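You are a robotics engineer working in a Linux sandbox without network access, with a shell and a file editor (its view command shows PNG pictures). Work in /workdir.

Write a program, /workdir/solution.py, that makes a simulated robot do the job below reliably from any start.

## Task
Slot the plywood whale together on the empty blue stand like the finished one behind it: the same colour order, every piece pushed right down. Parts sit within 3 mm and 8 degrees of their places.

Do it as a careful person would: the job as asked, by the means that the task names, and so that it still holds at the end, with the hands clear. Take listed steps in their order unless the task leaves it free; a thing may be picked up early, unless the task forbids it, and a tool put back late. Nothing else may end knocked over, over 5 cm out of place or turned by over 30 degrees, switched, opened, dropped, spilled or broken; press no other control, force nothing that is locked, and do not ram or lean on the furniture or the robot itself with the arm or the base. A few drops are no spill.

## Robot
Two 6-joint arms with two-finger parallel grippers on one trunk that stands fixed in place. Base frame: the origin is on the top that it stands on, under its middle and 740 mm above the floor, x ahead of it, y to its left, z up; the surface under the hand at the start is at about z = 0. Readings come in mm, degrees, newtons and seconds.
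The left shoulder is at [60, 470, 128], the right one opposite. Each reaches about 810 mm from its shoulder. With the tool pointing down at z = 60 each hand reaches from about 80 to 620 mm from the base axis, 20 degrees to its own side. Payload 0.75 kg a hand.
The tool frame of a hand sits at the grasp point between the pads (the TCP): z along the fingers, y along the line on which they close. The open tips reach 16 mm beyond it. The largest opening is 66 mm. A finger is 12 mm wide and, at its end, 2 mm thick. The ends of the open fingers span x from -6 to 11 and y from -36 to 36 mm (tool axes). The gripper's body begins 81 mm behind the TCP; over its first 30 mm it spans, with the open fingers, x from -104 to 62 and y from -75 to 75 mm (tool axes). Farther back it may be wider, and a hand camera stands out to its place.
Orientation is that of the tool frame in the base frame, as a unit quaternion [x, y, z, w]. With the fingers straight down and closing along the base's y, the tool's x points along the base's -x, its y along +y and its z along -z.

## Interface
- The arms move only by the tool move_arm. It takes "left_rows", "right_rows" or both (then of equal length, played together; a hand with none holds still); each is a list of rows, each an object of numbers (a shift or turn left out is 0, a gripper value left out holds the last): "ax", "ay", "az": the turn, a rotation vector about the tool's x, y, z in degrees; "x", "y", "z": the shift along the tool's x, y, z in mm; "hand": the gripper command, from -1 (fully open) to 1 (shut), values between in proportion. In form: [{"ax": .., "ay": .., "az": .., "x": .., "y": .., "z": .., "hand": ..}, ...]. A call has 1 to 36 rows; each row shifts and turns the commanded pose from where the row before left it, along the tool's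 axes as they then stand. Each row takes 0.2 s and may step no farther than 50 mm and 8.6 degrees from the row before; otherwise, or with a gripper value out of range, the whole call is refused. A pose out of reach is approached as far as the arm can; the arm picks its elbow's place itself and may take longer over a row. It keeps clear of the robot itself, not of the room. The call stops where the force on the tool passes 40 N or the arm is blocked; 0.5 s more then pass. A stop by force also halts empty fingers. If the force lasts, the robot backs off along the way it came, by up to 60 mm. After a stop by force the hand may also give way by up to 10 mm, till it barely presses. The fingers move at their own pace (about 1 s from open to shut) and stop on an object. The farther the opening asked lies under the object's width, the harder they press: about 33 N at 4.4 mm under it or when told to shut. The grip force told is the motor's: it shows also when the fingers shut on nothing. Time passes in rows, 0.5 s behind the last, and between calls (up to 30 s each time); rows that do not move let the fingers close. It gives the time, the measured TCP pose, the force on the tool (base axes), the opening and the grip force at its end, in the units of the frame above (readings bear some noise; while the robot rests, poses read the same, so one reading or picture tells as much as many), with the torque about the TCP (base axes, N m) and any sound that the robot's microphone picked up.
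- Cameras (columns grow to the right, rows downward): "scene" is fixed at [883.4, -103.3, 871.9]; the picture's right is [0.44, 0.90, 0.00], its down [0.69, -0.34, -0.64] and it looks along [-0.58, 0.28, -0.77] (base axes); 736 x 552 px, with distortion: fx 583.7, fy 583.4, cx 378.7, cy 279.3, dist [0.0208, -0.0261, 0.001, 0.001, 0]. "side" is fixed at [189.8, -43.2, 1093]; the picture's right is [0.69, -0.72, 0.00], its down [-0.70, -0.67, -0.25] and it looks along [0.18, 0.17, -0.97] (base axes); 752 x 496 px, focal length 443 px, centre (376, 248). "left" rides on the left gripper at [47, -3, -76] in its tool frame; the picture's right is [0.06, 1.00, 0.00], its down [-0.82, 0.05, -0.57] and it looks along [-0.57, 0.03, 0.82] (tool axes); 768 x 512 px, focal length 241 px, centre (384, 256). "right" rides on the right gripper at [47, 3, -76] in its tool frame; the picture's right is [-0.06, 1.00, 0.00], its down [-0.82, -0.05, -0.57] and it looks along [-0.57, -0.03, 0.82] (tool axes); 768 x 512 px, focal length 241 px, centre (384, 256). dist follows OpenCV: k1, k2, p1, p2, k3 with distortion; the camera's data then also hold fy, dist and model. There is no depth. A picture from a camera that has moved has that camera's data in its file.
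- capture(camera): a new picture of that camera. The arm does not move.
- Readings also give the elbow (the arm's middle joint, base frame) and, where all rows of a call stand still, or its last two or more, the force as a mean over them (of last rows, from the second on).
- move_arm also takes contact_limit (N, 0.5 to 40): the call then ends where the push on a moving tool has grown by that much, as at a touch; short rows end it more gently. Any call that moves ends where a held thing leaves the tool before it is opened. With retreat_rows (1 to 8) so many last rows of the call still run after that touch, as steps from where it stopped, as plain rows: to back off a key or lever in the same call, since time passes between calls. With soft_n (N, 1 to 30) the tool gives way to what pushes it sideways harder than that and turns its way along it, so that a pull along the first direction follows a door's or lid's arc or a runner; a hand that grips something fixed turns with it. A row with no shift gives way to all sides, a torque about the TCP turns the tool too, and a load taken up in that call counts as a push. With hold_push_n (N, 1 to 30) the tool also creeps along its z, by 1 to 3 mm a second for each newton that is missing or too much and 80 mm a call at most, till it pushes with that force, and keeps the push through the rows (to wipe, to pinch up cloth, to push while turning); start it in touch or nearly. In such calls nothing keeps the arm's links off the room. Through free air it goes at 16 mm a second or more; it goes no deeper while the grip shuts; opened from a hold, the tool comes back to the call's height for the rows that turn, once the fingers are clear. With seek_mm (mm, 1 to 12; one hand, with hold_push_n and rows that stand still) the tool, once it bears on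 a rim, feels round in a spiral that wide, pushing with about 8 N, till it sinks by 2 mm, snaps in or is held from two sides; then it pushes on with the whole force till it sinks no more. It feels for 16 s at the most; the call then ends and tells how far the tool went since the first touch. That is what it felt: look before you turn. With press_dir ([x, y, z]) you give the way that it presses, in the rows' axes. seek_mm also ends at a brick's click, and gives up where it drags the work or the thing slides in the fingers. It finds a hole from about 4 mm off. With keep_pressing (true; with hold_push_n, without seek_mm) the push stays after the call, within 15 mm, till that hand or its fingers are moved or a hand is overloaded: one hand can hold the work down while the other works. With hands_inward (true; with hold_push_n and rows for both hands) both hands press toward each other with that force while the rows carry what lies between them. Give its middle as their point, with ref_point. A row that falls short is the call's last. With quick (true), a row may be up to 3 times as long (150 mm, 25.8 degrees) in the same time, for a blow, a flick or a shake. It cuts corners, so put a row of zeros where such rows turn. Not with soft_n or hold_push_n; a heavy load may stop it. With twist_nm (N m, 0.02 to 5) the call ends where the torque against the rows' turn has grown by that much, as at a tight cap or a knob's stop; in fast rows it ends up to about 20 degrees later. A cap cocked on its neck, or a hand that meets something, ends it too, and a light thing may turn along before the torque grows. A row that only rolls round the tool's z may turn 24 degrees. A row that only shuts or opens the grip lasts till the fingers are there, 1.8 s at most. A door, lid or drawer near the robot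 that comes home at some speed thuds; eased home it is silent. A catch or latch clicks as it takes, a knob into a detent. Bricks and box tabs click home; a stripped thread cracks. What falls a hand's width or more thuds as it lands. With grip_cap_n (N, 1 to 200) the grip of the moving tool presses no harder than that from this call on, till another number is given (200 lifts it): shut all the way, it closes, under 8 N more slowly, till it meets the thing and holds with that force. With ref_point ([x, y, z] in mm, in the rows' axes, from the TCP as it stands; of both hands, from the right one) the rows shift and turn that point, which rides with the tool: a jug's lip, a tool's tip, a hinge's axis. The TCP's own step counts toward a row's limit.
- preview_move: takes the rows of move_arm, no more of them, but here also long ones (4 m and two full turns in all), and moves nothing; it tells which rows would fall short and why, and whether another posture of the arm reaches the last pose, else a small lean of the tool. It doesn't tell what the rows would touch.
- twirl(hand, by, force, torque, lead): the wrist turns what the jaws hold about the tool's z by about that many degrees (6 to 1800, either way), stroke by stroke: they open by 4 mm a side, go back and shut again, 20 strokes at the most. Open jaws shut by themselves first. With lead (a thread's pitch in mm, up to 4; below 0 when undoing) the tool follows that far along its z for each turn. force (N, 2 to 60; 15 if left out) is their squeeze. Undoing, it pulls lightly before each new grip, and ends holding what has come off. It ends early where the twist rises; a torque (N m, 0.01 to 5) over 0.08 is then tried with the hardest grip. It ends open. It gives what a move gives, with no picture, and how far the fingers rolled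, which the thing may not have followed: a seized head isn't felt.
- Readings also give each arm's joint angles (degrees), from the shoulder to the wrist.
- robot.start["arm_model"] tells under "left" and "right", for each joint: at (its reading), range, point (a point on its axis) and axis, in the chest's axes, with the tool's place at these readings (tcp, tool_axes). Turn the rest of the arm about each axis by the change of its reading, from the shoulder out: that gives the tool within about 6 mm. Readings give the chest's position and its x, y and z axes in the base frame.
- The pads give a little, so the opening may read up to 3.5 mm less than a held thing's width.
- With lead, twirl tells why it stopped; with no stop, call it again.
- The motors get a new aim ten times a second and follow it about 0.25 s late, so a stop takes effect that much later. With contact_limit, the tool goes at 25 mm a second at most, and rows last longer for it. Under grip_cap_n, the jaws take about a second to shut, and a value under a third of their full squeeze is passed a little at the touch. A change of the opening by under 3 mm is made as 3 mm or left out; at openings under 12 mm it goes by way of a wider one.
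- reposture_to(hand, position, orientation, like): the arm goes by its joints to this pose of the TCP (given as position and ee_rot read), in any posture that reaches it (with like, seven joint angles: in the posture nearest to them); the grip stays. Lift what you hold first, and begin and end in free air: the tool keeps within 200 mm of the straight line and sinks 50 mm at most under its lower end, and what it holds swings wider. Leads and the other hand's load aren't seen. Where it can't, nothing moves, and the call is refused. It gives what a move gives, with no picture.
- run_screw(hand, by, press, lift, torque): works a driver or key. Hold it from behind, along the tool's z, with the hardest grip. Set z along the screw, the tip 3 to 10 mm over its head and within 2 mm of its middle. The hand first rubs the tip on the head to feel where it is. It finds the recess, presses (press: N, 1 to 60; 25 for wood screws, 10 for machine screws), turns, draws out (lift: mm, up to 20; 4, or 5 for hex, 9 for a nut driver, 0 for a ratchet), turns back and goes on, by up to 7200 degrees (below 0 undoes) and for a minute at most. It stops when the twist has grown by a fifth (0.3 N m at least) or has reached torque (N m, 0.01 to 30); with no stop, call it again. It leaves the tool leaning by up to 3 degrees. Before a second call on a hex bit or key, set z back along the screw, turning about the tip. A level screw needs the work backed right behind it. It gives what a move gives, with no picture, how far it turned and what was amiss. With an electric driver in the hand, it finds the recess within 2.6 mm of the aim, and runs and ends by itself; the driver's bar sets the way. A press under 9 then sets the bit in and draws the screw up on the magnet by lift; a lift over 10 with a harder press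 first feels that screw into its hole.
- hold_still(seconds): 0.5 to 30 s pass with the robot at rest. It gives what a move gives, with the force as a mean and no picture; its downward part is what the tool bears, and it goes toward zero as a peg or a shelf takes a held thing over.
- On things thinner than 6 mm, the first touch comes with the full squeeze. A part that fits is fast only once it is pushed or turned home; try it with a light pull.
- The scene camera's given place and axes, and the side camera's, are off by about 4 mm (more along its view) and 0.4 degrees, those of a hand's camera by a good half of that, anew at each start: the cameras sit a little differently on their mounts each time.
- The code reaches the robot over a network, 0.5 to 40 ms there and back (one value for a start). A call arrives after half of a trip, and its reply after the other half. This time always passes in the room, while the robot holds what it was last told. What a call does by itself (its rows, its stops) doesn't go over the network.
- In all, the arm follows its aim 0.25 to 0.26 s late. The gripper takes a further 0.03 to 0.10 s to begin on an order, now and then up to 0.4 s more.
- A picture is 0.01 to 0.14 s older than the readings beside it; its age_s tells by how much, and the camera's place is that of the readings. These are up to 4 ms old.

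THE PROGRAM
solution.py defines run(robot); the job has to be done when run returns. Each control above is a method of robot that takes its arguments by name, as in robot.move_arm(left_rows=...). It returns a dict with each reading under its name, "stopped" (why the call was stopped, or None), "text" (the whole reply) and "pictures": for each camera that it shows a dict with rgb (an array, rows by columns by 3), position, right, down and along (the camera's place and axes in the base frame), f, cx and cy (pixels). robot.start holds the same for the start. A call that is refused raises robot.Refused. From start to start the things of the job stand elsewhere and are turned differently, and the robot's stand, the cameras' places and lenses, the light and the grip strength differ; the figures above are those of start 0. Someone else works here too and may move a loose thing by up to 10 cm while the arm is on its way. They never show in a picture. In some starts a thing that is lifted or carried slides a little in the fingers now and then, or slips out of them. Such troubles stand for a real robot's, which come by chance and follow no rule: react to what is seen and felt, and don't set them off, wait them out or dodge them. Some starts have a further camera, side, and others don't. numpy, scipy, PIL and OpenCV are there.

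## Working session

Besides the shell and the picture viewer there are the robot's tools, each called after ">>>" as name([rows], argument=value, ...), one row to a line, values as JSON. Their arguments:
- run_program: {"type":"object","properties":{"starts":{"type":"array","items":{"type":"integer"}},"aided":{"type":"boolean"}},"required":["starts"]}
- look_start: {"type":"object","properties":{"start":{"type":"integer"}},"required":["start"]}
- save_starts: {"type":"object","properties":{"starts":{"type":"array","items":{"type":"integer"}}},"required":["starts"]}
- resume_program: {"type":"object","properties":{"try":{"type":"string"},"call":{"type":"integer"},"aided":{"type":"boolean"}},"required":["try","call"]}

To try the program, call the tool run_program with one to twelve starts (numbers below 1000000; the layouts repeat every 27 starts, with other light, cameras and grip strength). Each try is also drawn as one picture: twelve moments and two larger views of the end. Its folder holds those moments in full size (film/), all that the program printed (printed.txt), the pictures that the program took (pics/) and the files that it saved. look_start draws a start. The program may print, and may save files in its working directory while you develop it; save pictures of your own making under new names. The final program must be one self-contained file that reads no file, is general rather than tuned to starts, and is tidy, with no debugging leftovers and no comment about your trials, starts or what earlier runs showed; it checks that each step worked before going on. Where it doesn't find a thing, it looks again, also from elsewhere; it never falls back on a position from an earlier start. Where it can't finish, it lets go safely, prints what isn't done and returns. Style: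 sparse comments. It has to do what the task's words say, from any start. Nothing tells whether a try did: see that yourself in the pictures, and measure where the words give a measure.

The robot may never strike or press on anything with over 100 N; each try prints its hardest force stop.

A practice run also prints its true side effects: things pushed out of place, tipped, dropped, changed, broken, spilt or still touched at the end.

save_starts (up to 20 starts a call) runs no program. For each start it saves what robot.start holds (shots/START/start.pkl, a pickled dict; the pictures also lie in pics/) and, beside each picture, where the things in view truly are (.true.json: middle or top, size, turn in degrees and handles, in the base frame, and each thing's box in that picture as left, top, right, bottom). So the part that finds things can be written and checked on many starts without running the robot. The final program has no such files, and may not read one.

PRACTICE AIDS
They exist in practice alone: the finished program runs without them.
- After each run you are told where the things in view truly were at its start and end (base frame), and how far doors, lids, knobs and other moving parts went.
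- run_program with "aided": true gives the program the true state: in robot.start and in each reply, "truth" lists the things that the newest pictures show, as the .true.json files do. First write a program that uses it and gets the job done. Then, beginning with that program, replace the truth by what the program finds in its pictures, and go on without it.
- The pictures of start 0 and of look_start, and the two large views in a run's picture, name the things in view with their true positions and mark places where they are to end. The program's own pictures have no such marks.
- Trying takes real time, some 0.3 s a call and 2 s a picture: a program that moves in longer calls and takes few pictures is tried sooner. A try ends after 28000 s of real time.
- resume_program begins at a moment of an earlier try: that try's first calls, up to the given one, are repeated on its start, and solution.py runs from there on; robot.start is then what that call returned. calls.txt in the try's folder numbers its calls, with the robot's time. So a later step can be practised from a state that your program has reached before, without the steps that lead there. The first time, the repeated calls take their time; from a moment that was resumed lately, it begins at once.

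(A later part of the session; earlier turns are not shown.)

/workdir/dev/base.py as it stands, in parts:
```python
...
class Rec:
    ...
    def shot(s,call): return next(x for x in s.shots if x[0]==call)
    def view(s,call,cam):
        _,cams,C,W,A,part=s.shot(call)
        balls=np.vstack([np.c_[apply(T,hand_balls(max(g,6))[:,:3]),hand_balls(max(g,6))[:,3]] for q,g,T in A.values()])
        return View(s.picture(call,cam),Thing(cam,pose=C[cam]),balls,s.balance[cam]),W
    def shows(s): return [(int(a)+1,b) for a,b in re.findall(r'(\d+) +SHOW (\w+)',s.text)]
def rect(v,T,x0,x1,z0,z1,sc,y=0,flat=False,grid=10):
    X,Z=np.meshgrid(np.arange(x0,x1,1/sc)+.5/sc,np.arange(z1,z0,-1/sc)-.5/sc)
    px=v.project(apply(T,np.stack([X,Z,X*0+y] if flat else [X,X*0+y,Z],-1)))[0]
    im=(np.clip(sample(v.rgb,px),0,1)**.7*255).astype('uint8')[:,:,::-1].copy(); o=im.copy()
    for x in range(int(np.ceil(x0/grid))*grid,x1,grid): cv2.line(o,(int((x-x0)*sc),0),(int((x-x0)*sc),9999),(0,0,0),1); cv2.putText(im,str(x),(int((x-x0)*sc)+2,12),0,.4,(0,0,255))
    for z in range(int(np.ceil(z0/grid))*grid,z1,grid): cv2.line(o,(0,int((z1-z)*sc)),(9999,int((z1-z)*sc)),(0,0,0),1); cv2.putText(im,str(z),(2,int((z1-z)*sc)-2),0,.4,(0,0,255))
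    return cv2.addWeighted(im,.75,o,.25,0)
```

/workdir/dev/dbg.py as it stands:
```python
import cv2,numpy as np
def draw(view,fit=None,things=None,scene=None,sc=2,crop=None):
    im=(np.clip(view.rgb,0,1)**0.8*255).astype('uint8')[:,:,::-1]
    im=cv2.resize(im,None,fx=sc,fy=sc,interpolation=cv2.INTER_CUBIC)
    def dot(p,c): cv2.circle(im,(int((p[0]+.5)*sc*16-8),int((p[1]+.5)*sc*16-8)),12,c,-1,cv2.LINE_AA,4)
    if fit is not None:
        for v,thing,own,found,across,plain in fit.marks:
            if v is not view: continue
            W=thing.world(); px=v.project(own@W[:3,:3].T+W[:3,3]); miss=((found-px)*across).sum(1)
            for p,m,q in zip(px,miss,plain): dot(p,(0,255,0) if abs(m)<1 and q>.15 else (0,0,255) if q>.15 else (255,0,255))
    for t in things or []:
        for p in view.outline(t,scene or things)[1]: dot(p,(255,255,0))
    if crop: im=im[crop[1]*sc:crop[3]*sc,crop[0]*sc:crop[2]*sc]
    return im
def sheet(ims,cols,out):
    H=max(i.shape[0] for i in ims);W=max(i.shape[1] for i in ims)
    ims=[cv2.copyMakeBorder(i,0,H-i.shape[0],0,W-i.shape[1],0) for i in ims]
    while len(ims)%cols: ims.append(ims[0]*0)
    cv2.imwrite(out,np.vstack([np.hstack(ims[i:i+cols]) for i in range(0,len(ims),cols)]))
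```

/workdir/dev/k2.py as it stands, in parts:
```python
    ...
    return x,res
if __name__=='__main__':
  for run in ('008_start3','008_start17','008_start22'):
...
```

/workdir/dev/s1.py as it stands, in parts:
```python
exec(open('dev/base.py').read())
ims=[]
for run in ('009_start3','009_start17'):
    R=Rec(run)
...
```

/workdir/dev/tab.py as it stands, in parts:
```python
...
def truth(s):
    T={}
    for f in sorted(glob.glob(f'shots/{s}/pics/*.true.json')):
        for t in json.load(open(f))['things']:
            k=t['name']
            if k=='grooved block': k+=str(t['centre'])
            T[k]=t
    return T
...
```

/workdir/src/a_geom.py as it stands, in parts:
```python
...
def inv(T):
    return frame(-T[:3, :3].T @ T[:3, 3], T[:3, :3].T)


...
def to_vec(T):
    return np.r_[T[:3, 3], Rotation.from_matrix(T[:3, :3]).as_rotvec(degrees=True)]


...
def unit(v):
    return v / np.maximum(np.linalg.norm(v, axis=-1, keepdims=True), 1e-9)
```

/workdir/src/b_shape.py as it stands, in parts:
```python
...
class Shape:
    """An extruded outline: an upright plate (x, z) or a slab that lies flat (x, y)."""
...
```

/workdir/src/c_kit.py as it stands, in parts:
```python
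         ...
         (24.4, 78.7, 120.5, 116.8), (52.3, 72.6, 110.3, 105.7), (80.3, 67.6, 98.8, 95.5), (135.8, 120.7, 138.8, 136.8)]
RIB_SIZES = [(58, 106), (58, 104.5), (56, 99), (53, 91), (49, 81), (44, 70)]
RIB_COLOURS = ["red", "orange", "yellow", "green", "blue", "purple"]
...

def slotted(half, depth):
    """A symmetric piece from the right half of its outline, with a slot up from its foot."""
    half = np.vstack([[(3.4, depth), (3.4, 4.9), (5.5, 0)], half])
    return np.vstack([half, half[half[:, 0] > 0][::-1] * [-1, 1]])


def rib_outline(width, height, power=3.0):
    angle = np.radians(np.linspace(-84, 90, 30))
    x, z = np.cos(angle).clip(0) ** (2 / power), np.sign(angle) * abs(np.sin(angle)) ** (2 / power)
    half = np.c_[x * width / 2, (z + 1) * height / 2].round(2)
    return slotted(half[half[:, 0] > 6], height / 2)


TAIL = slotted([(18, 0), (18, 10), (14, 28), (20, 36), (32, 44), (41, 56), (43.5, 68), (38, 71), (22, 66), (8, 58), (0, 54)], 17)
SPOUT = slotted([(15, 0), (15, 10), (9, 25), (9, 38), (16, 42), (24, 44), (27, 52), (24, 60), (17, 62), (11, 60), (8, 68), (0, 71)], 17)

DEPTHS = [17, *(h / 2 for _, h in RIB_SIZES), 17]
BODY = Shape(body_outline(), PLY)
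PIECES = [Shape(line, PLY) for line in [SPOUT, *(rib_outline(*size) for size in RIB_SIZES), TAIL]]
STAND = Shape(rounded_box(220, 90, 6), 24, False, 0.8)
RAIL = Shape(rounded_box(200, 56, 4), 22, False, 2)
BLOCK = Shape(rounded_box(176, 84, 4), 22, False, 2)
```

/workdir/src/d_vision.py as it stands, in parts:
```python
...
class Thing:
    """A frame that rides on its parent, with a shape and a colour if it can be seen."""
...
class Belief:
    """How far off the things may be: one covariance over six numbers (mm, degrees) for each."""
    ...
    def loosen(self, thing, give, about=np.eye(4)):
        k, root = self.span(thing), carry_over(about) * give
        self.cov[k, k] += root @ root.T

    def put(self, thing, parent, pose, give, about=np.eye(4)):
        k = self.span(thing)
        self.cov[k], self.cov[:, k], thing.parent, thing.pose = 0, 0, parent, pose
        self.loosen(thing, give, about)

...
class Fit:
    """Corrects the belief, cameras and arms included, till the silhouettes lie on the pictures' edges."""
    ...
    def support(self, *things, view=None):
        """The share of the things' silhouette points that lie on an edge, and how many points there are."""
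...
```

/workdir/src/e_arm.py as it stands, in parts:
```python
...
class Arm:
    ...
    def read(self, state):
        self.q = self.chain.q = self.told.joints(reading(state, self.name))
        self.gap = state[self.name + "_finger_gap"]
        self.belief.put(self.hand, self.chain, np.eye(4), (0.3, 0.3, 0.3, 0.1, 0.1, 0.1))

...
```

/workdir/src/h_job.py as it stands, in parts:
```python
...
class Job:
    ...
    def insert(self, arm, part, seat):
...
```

View /workdir/dev/a.png

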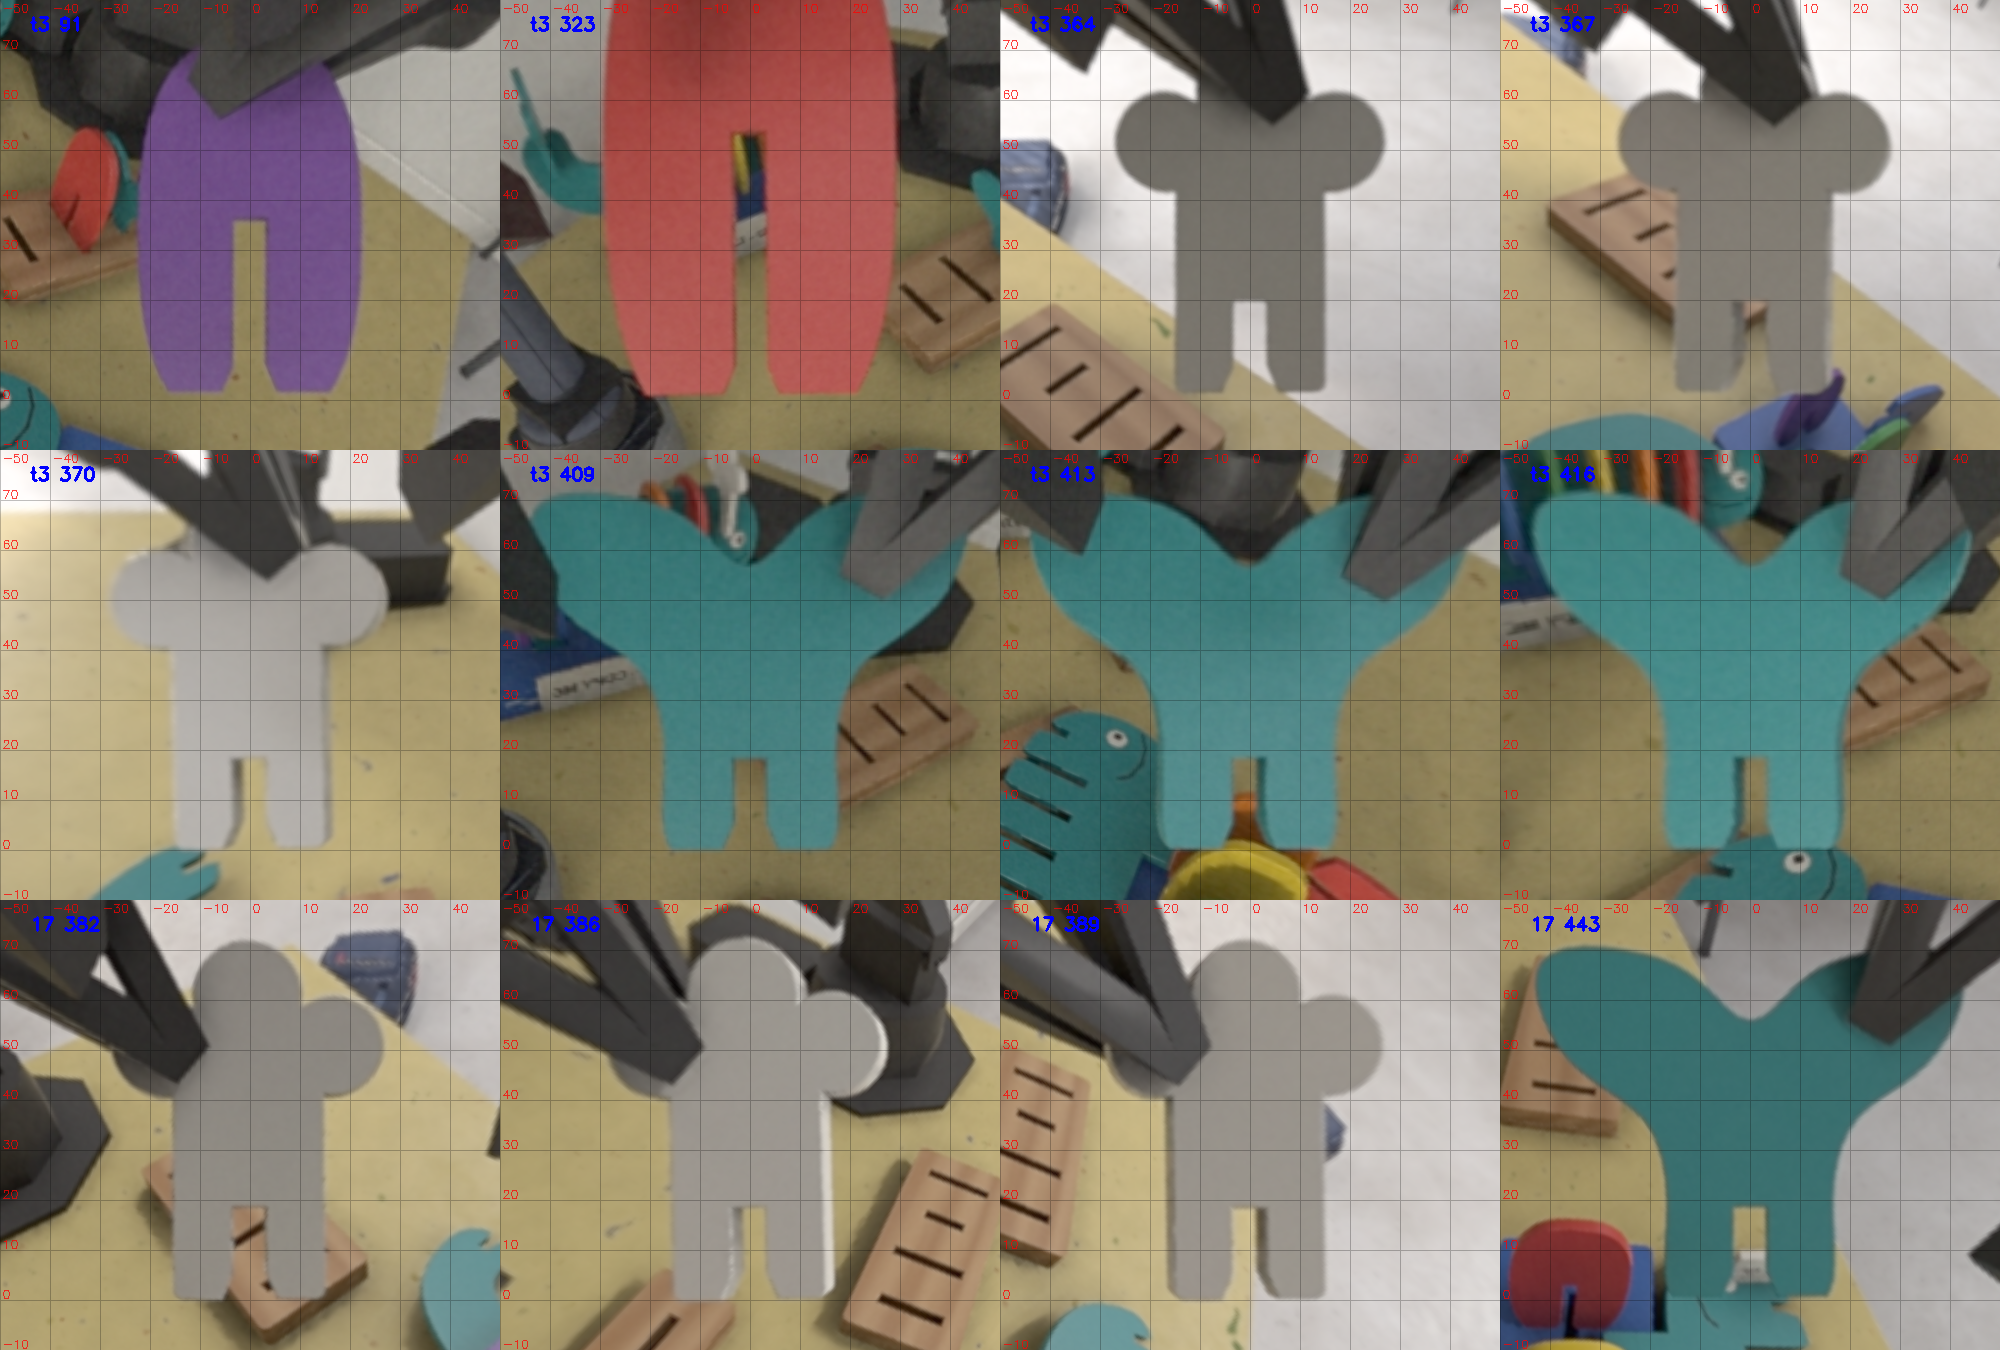

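```bash
cd /workdir; cat > dev/s2.py <<'E'
exec(open('dev/base.py').read())
from scipy.optimize import least_squares
from scipy.interpolate import PchipInterpolator, CubicSpline
def slotted(half, depth, w=3.3, lip=5.6, ch=5.0):
    half = np.vstack([[(w, depth), (w, ch), (lip, 0)], half])
    return np.vstack([half, half[half[:, 0] > 0][::-1] * [-1, 1]])
def rib(p,H):
    W,n,cut,depth,w,lip,ch=p
    b=H/(1+cut); a0=-np.arcsin(cut**(n/2)); ang=np.linspace(a0,np.pi/2,40)
    x,z=np.cos(ang).clip(0)**(2/n),np.sign(ang)*abs(np.sin(ang))**(2/n)
    half=np.c_[x*W/2,(z+cut)*b]; half[-1,0]=0
    return slotted(half,depth,w,lip,ch)
def spout(p,H):
    s,cx,cz,r,r2,depth,w,lip,ch=p
    a=np.radians(np.linspace(-100,132,16)); side=np.c_[cx+r*np.cos(a),cz+r*np.sin(a)]
    a=np.radians(np.linspace(-3,90,8)); top=np.c_[r2*np.cos(a),H-r2+r2*np.sin(a)]; top[-1,0]=0
    return slotted(np.vstack([[(s-1,0),(s,1),(s,side[0,1]-.1)],side[1:],top]),depth,w,lip,ch)
T0_=np.array([(16.2,0),(17.2,3),(17.2,15),(17.8,27),(20.5,35.5),(26,41),(33,46),(39.5,53),(43,61),(42.5,67.5),(37,70.6),(28,70.8),(19,68.6),(11,64),(5,58.8),(2.5,57),(0,56.4)])
TN=unit(np.gradient(T0_,axis=0)[:,::-1]*[1,-1]); TN[0]=1,0; TN[-1]=0,1
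def tail(p,H,fine=60):
    P=T0_+TN*p[4:,None]; t=np.r_[0,np.cumsum(np.linalg.norm(np.diff(P,axis=0),axis=1))]
    half=PchipInterpolator(t,P)(np.linspace(0,t[-1],fine)); half[-1,0]=0
    return slotted(half,*p[:4])
def pdist(poly,P):
    a=poly; d=np.roll(poly,-1,0)-a; t=(((P[:,None]-a)*d).sum(-1)/((d*d).sum(-1)+1e-9)).clip(0,1); v=P[:,None]-a-t[...,None]*d
    D=np.linalg.norm(v,axis=-1); k=D.argmin(1); r=np.arange(len(P)); return D[r,k]*np.sign(v[r,k,0]*d[k,1]-v[r,k,1]*d[k,0])
def gather(name,shape,col,data,first):
    out=[]
    for item in data:
        v,T=item; B=Belief(); th=Thing(name,shape=shape,colour=col); B.put(th,None,T,(2,3,2,2,2,2))
        f=Fit(B,[v],[th],[th]); item[1]=T=th.pose; _,_,own,found,across,plain,_=f.marks[0]
        C=inv(T)@v.camera.pose; ray=np.c_[(found-v.centre)/v.f,np.ones(len(found))]@C[:3,:3].T
        k=(plain>.4)&(abs(own[:,1])>2.6); P=C[:3,3]+ray*((own[:,1]-C[1,3])/ray[:,1])[:,None]; out.append(P[k][:,[0,2]])
    return out
if __name__=='__main__':
    Rs=[Rec(r) for r in ('009_start3','009_start17')]; ims=[]
    spec={n:(rib,[w,2.6,.85,h/2,3.3,5.6,5],h,n) for n,(w,h) in zip(RIB_COLOURS,RIB_SIZES)}
    spec['spout']=(spout,[15,17,51,10,11,18,3.3,5.6,5],71,'white'); spec['tail']=(tail,[18,3.3,5.6,5]+[0]*len(T0_),71,'teal')
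    for name,(fn,p,H,col) in spec.items():
        data=[]
        for R in Rs:
            for call,n in R.shows():
                if n==name: v,W=R.view(call,R.shot(call)[1][0]); data.append([v,W[name]])
        p=np.array(p,float)
        for it in range(6):
            pts=gather(name,Shape(fn(p,H),6),col,data,it==0); P=np.vstack(pts); p0=p.copy()
            r=least_squares(lambda x:np.r_[pdist(fn(x,H),P),0.05*(x-p0)],p,loss='cauchy',f_scale=.25,diff_step=None,max_nfev=15); p=r.x
        print(name,len(data),len(P),p,'mad %.2f'%np.median(abs(r.fun)),'size',np.ptp(fn(p,H),axis=0))
        if name=='tail': print((T0_+TN*p[4:,None]).round(1).tolist())
        im=np.full((720,600,3),255,'uint8'); X=lambda a:np.round((a*[1,-1]+[50,113])*6).astype('int32')
        cv2.polylines(im,[X(fn(p,H))],1,(0,0,0))
        for i,q in enumerate(pts):
            for a in X(q): cv2.circle(im,tuple(a.tolist()),1,[(255,0,0),(0,160,0),(0,0,255),(200,0,200),(0,160,200),(100,100,0)][i%6],-1)
        ims.append(im)
    sheet(ims,4,'dev/a.png')
E
timeout 500 python3 dev/s2.py; python3 -c "
import sys; sys.path.insert(0,'dev'); import tab
for k,t in tab.truth(3).items(): print(k,t['size'],t['centre'])"
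```

```text
red 4 1041 [57.81  2.64  0.82 52.15  3.37  5.57  4.99] mad 0.08 size [ 57.81 106.  ]
orange 4 870 [57.58  2.66  0.82 51.71  3.46  5.55  4.78] mad 0.07 size [ 57.58 104.5 ]
yellow 4 862 [55.56  2.71  0.82 49.57  3.32  5.59  5.14] mad 0.08 size [55.56 99.  ]
green 4 879 [52.71  2.62  0.81 44.79  3.3   5.45  4.98] mad 0.08 size [52.71 91.  ]
blue 4 623 [48.53  2.61  0.81 39.34  3.48  5.66  4.78] mad 0.05 size [48.53 81.  ]
purple 4 698 [43.81  2.64  0.82 34.08  3.3   5.52  5.04] mad 0.06 size [43.81 70.  ]
spout 6 913 [15.08 17.13 50.44  9.95 11.02 18.24  3.31  5.58  5.32] mad 0.08 size [54.01 71.  ]
tail 6 1117 [18.14  3.4   5.54  4.92 -0.83 -0.01 -0.27 -0.2   0.71  1.1   1.17  0.54 -0.02 -0.44 -0.26 -0.4   0.1   0.57  0.03 -0.17 -0.39] mad 0.08 size [85.93 70.4 ]
[[15.4, 0.0], [17.2, 3.0], [16.9, 15.0], [17.6, 27.0], [21.1, 35.1], [26.7, 40.2], [33.8, 45.1], [39.9, 52.7], [43.0, 61.0], [42.1, 67.3], [36.9, 70.3], [28.0, 70.4], [19.0, 68.7], [10.7, 64.5], [5.0, 58.8], [2.6, 56.8], [0.0, 56.0]]
blue whale stand [220.0, 90.0, 24.0] [297.0, -10.0, 12.0]
whale body [278.0, 6.0, 139.0] [137.0, 20.0, 78.0]
red whale rib [6.0, 58.0, 106.0] [131.0, -244.0, 61.0]
orange whale rib [6.0, 58.0, 104.0] [379.0, 226.0, 60.0]
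yellow whale rib [6.0, 56.0, 99.0] [379.0, 310.0, 58.0]
green whale rib [6.0, 53.0, 91.0] [167.0, -320.0, 54.0]
blue whale rib [6.0, 49.0, 81.0] [379.0, 184.0, 48.0]
purple whale rib [6.0, 44.0, 70.0] [113.0, -206.0, 43.0]
whale tail [6.0, 87.0, 71.0] [149.0, -282.0, 43.0]
whale spout [6.0, 54.0, 71.0] [379.0, 268.0, 43.0]
grooved block[379.0, 247.0, 11.0] [176.0, 84.0, 22.0] [379.0, 247.0, 11.0]
grooved rail [200.0, 56.0, 22.0] [141.0, 5.0, 11.0]
grooved block[140.0, -263.0, 11.0] [176.0, 84.0, 22.0] [140.0, -263.0, 11.0]
finished whale model [278.0, 93.0, 183.0] [-89.0, -228.0, 92.0]
```

View /workdir/dev/a.png

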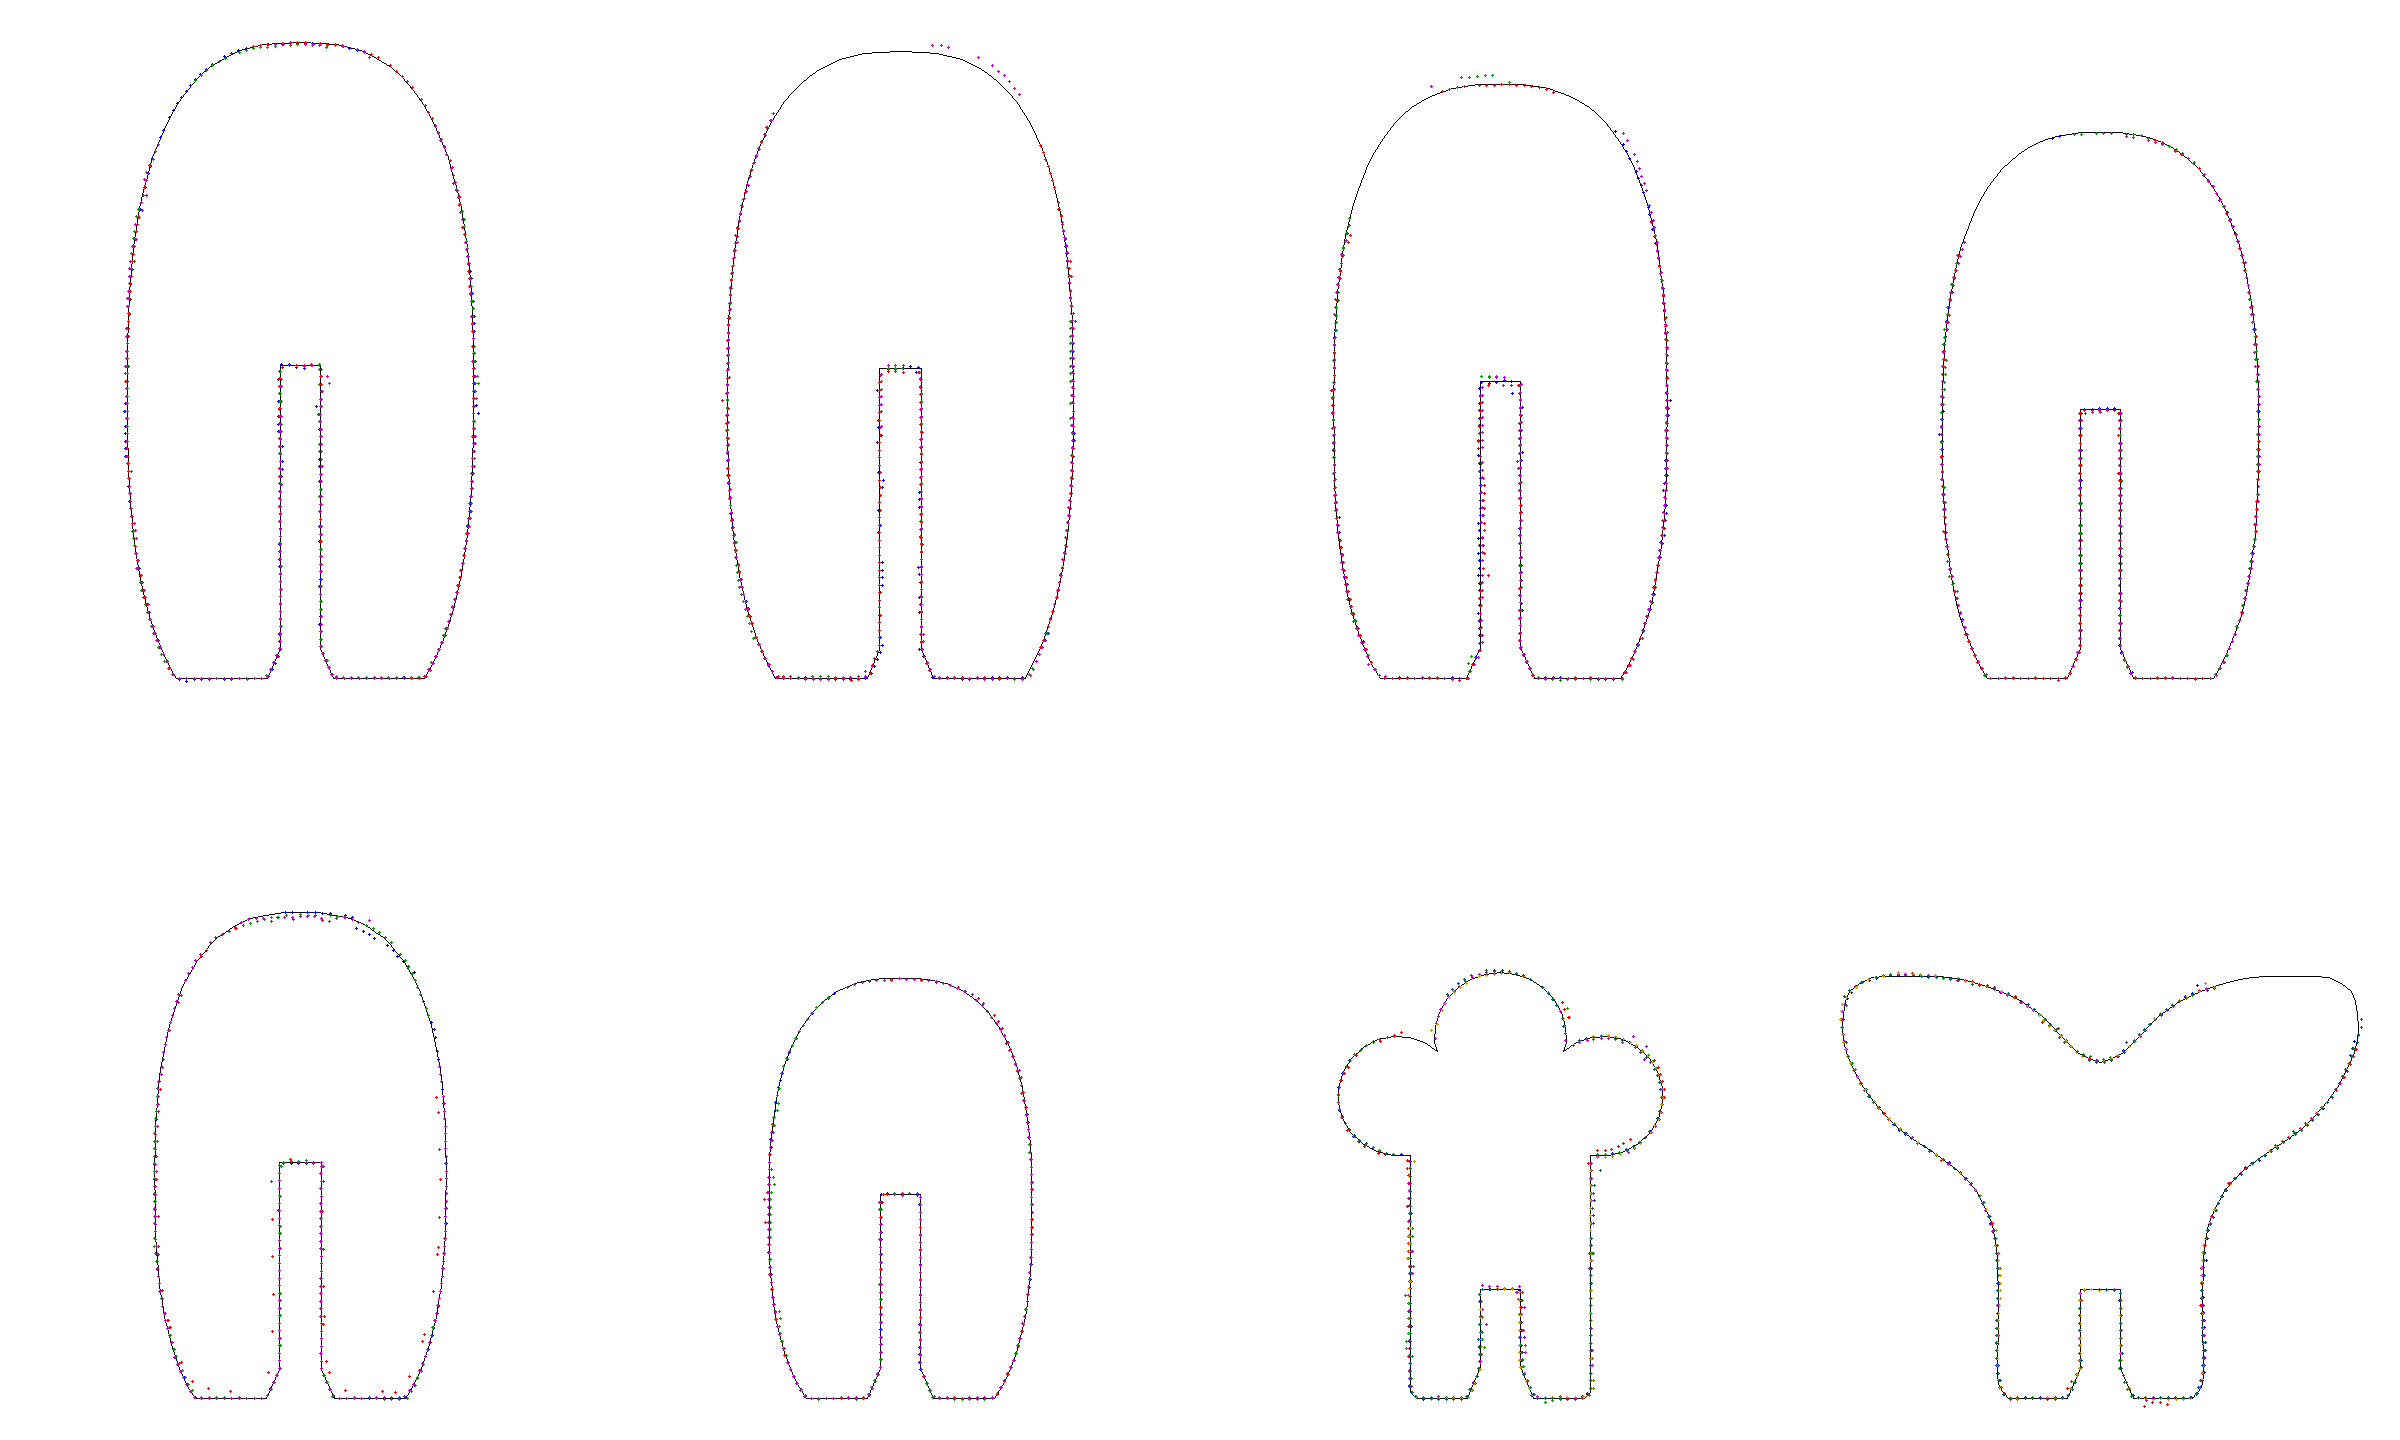

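```bash
cd /workdir; python3 - <<'E'
s=open('src/c_kit.py').read()
a=s.index('def slotted'); b=s.index('BODY = Shape')
s=s[:a]+'''def slotted(half, depth):
    """A symmetric piece from the right half of its outline, with a slot up from its foot."""
    half = np.vstack([[(3.3, depth), (3.3, 5), (5.5, 0)], half])
    return np.vstack([half, half[half[:, 0] > 0][::-1] * [-1, 1]])


def arc(x, z, radius, first, last, count):
    angle = np.radians(np.linspace(first, last, count))
    return (radius * np.c_[np.cos(angle), np.sin(angle)] + [x, z]).round(2)


def rib_outline(width, height, power=2.62, cut=0.82):
    circle = arc(0, 0, 1000, -np.degrees(np.arcsin(cut ** (power / 2))), 90, 26) / 1000
    oval = np.sign(circle) * abs(circle) ** (2 / power)
    return slotted((oval + [0, cut]) * [width / 2, height / (1 + cut)], height / 2 - 1)


DEPTHS = [18.2, *(height / 2 - 1 for _, height in RIB_SIZES), 18.2]
SPOUT = slotted([(14, 0), (15, 1), (15, 40.5), *arc(17, 50.5, 10, -85, 112, 12), (11, 59), *arc(0, 60, 11, 15, 90, 6)], DEPTHS[0])
TAIL = slotted([(15.5, 0), (17.2, 3), (17, 16), (17.6, 27), (19, 31.8), (21.3, 35.5), (26.9, 40.6), (34, 45.5), (37.6, 49), (40.2, 53.1),
                (42.4, 57.5), (43.4, 62), (43.3, 65.3), (42.3, 68), (40, 69.9), (37.2, 70.8), (28.2, 70.9), (19.2, 69.2), (14.8, 67.5),
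                (10.8, 65), (5, 59.3), (2.6, 57.2), (0, 56.5)], DEPTHS[-1])

'''+s[b:]
s=s.replace("[(58, 106), (58, 104.5), (56, 99), (53, 91), (49, 81), (44, 70)]","[(58, 106), (57.6, 104.5), (55.6, 99.3), (52.7, 91.2), (48.6, 81), (43.9, 70)]")
open('src/c_kit.py','w').write(s)
E
cat > dev/s3.py <<'E'
exec(open('dev/base.py').read())
ims=[]
for run in ('009_start3','009_start17'):
    R=Rec(run); c=[]
    for call,cams,C,W,A,part in R.shots:
        if call>40: break
        for cam in cams:
            e=(inv(W['stand'])@C[cam])[:3,3]; c.append((np.linalg.norm(e[:2])/e[2]+np.linalg.norm(e)/300,call,cam,e))
    for _,call,cam,e in sorted(c)[:3]:
        v,W=R.view(call,cam); B=Belief(); th=Thing('s',shape=STAND,colour='blue'); B.put(th,None,W['stand'],(3,3,3,1,1,1)); f=Fit(B,[v],[th],[th]); print(run,call,cam,e,f.support(th),to_vec(inv(W['stand'])@th.pose))
        ims.append(rect(v,th.pose,-120,120,-50,50,4,24,True))
R=Rec('009_start3')
for run,calls in (('009_start3',(46,49)),('009_start17',(41,44))):
  R=Rec(run)
  for call in calls:
    v,W=R.view(call,R.shot(call)[1][0]); B=Belief(); th=Thing('s',shape=BODY,colour='teal'); B.put(th,None,W['body'],(8,8,8,3,3,3)); Fit(B,[v],[th],[th]);B.loosen(th,(8,8,8,3,3,3)); f=Fit(B,[v],[th],[th]); T=th.pose; print(f.support(th))
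    ims.append(rect(v,T,-120,120,-20,80,4,3*np.sign(inv(T)@v.camera.pose)[1,3]))
sheet(ims,2,'dev/a.png')
E
timeout 200 python3 dev/s3.py
```

```text
009_start3 29 right [123.81 -40.36 236.51] (np.float64(0.9672131147540983), 122) [ 0.14  0.01 -0.03  0.02 -0.   -0.01]
009_start3 25 right [124.31 -40.82 242.74] (np.float64(0.976), 125) [ 0.03 -0.02 -0.02  0.   -0.01 -0.03]
009_start3 27 right [125.38 -40.16 240.49] (np.float64(0.9586776859504132), 121) [ 0.08 -0.02 -0.02 -0.01  0.01 -0.01]
009_start17 23 right [ 81.09 -94.08 193.38] (np.float64(0.9944444444444445), 180) [-0.    0.06 -0.08 -0.02 -0.24 -0.12]
009_start17 21 right [ 81.54 -94.2  197.89] (np.float64(1.0), 190) [ 0.01 -0.11  0.22 -0.   -0.24 -0.11]
009_start17 27 right [ 81.48 -95.23 194.87] (np.float64(0.9945945945945946), 185) [ 0.01 -0.04  0.03 -0.01 -0.23 -0.08]
(np.float64(0.8631123919308358), 694)
(np.float64(0.8435940099833611), 601)
(np.float64(0.9255474452554745), 685)
(np.float64(0.9056603773584906), 530)
```

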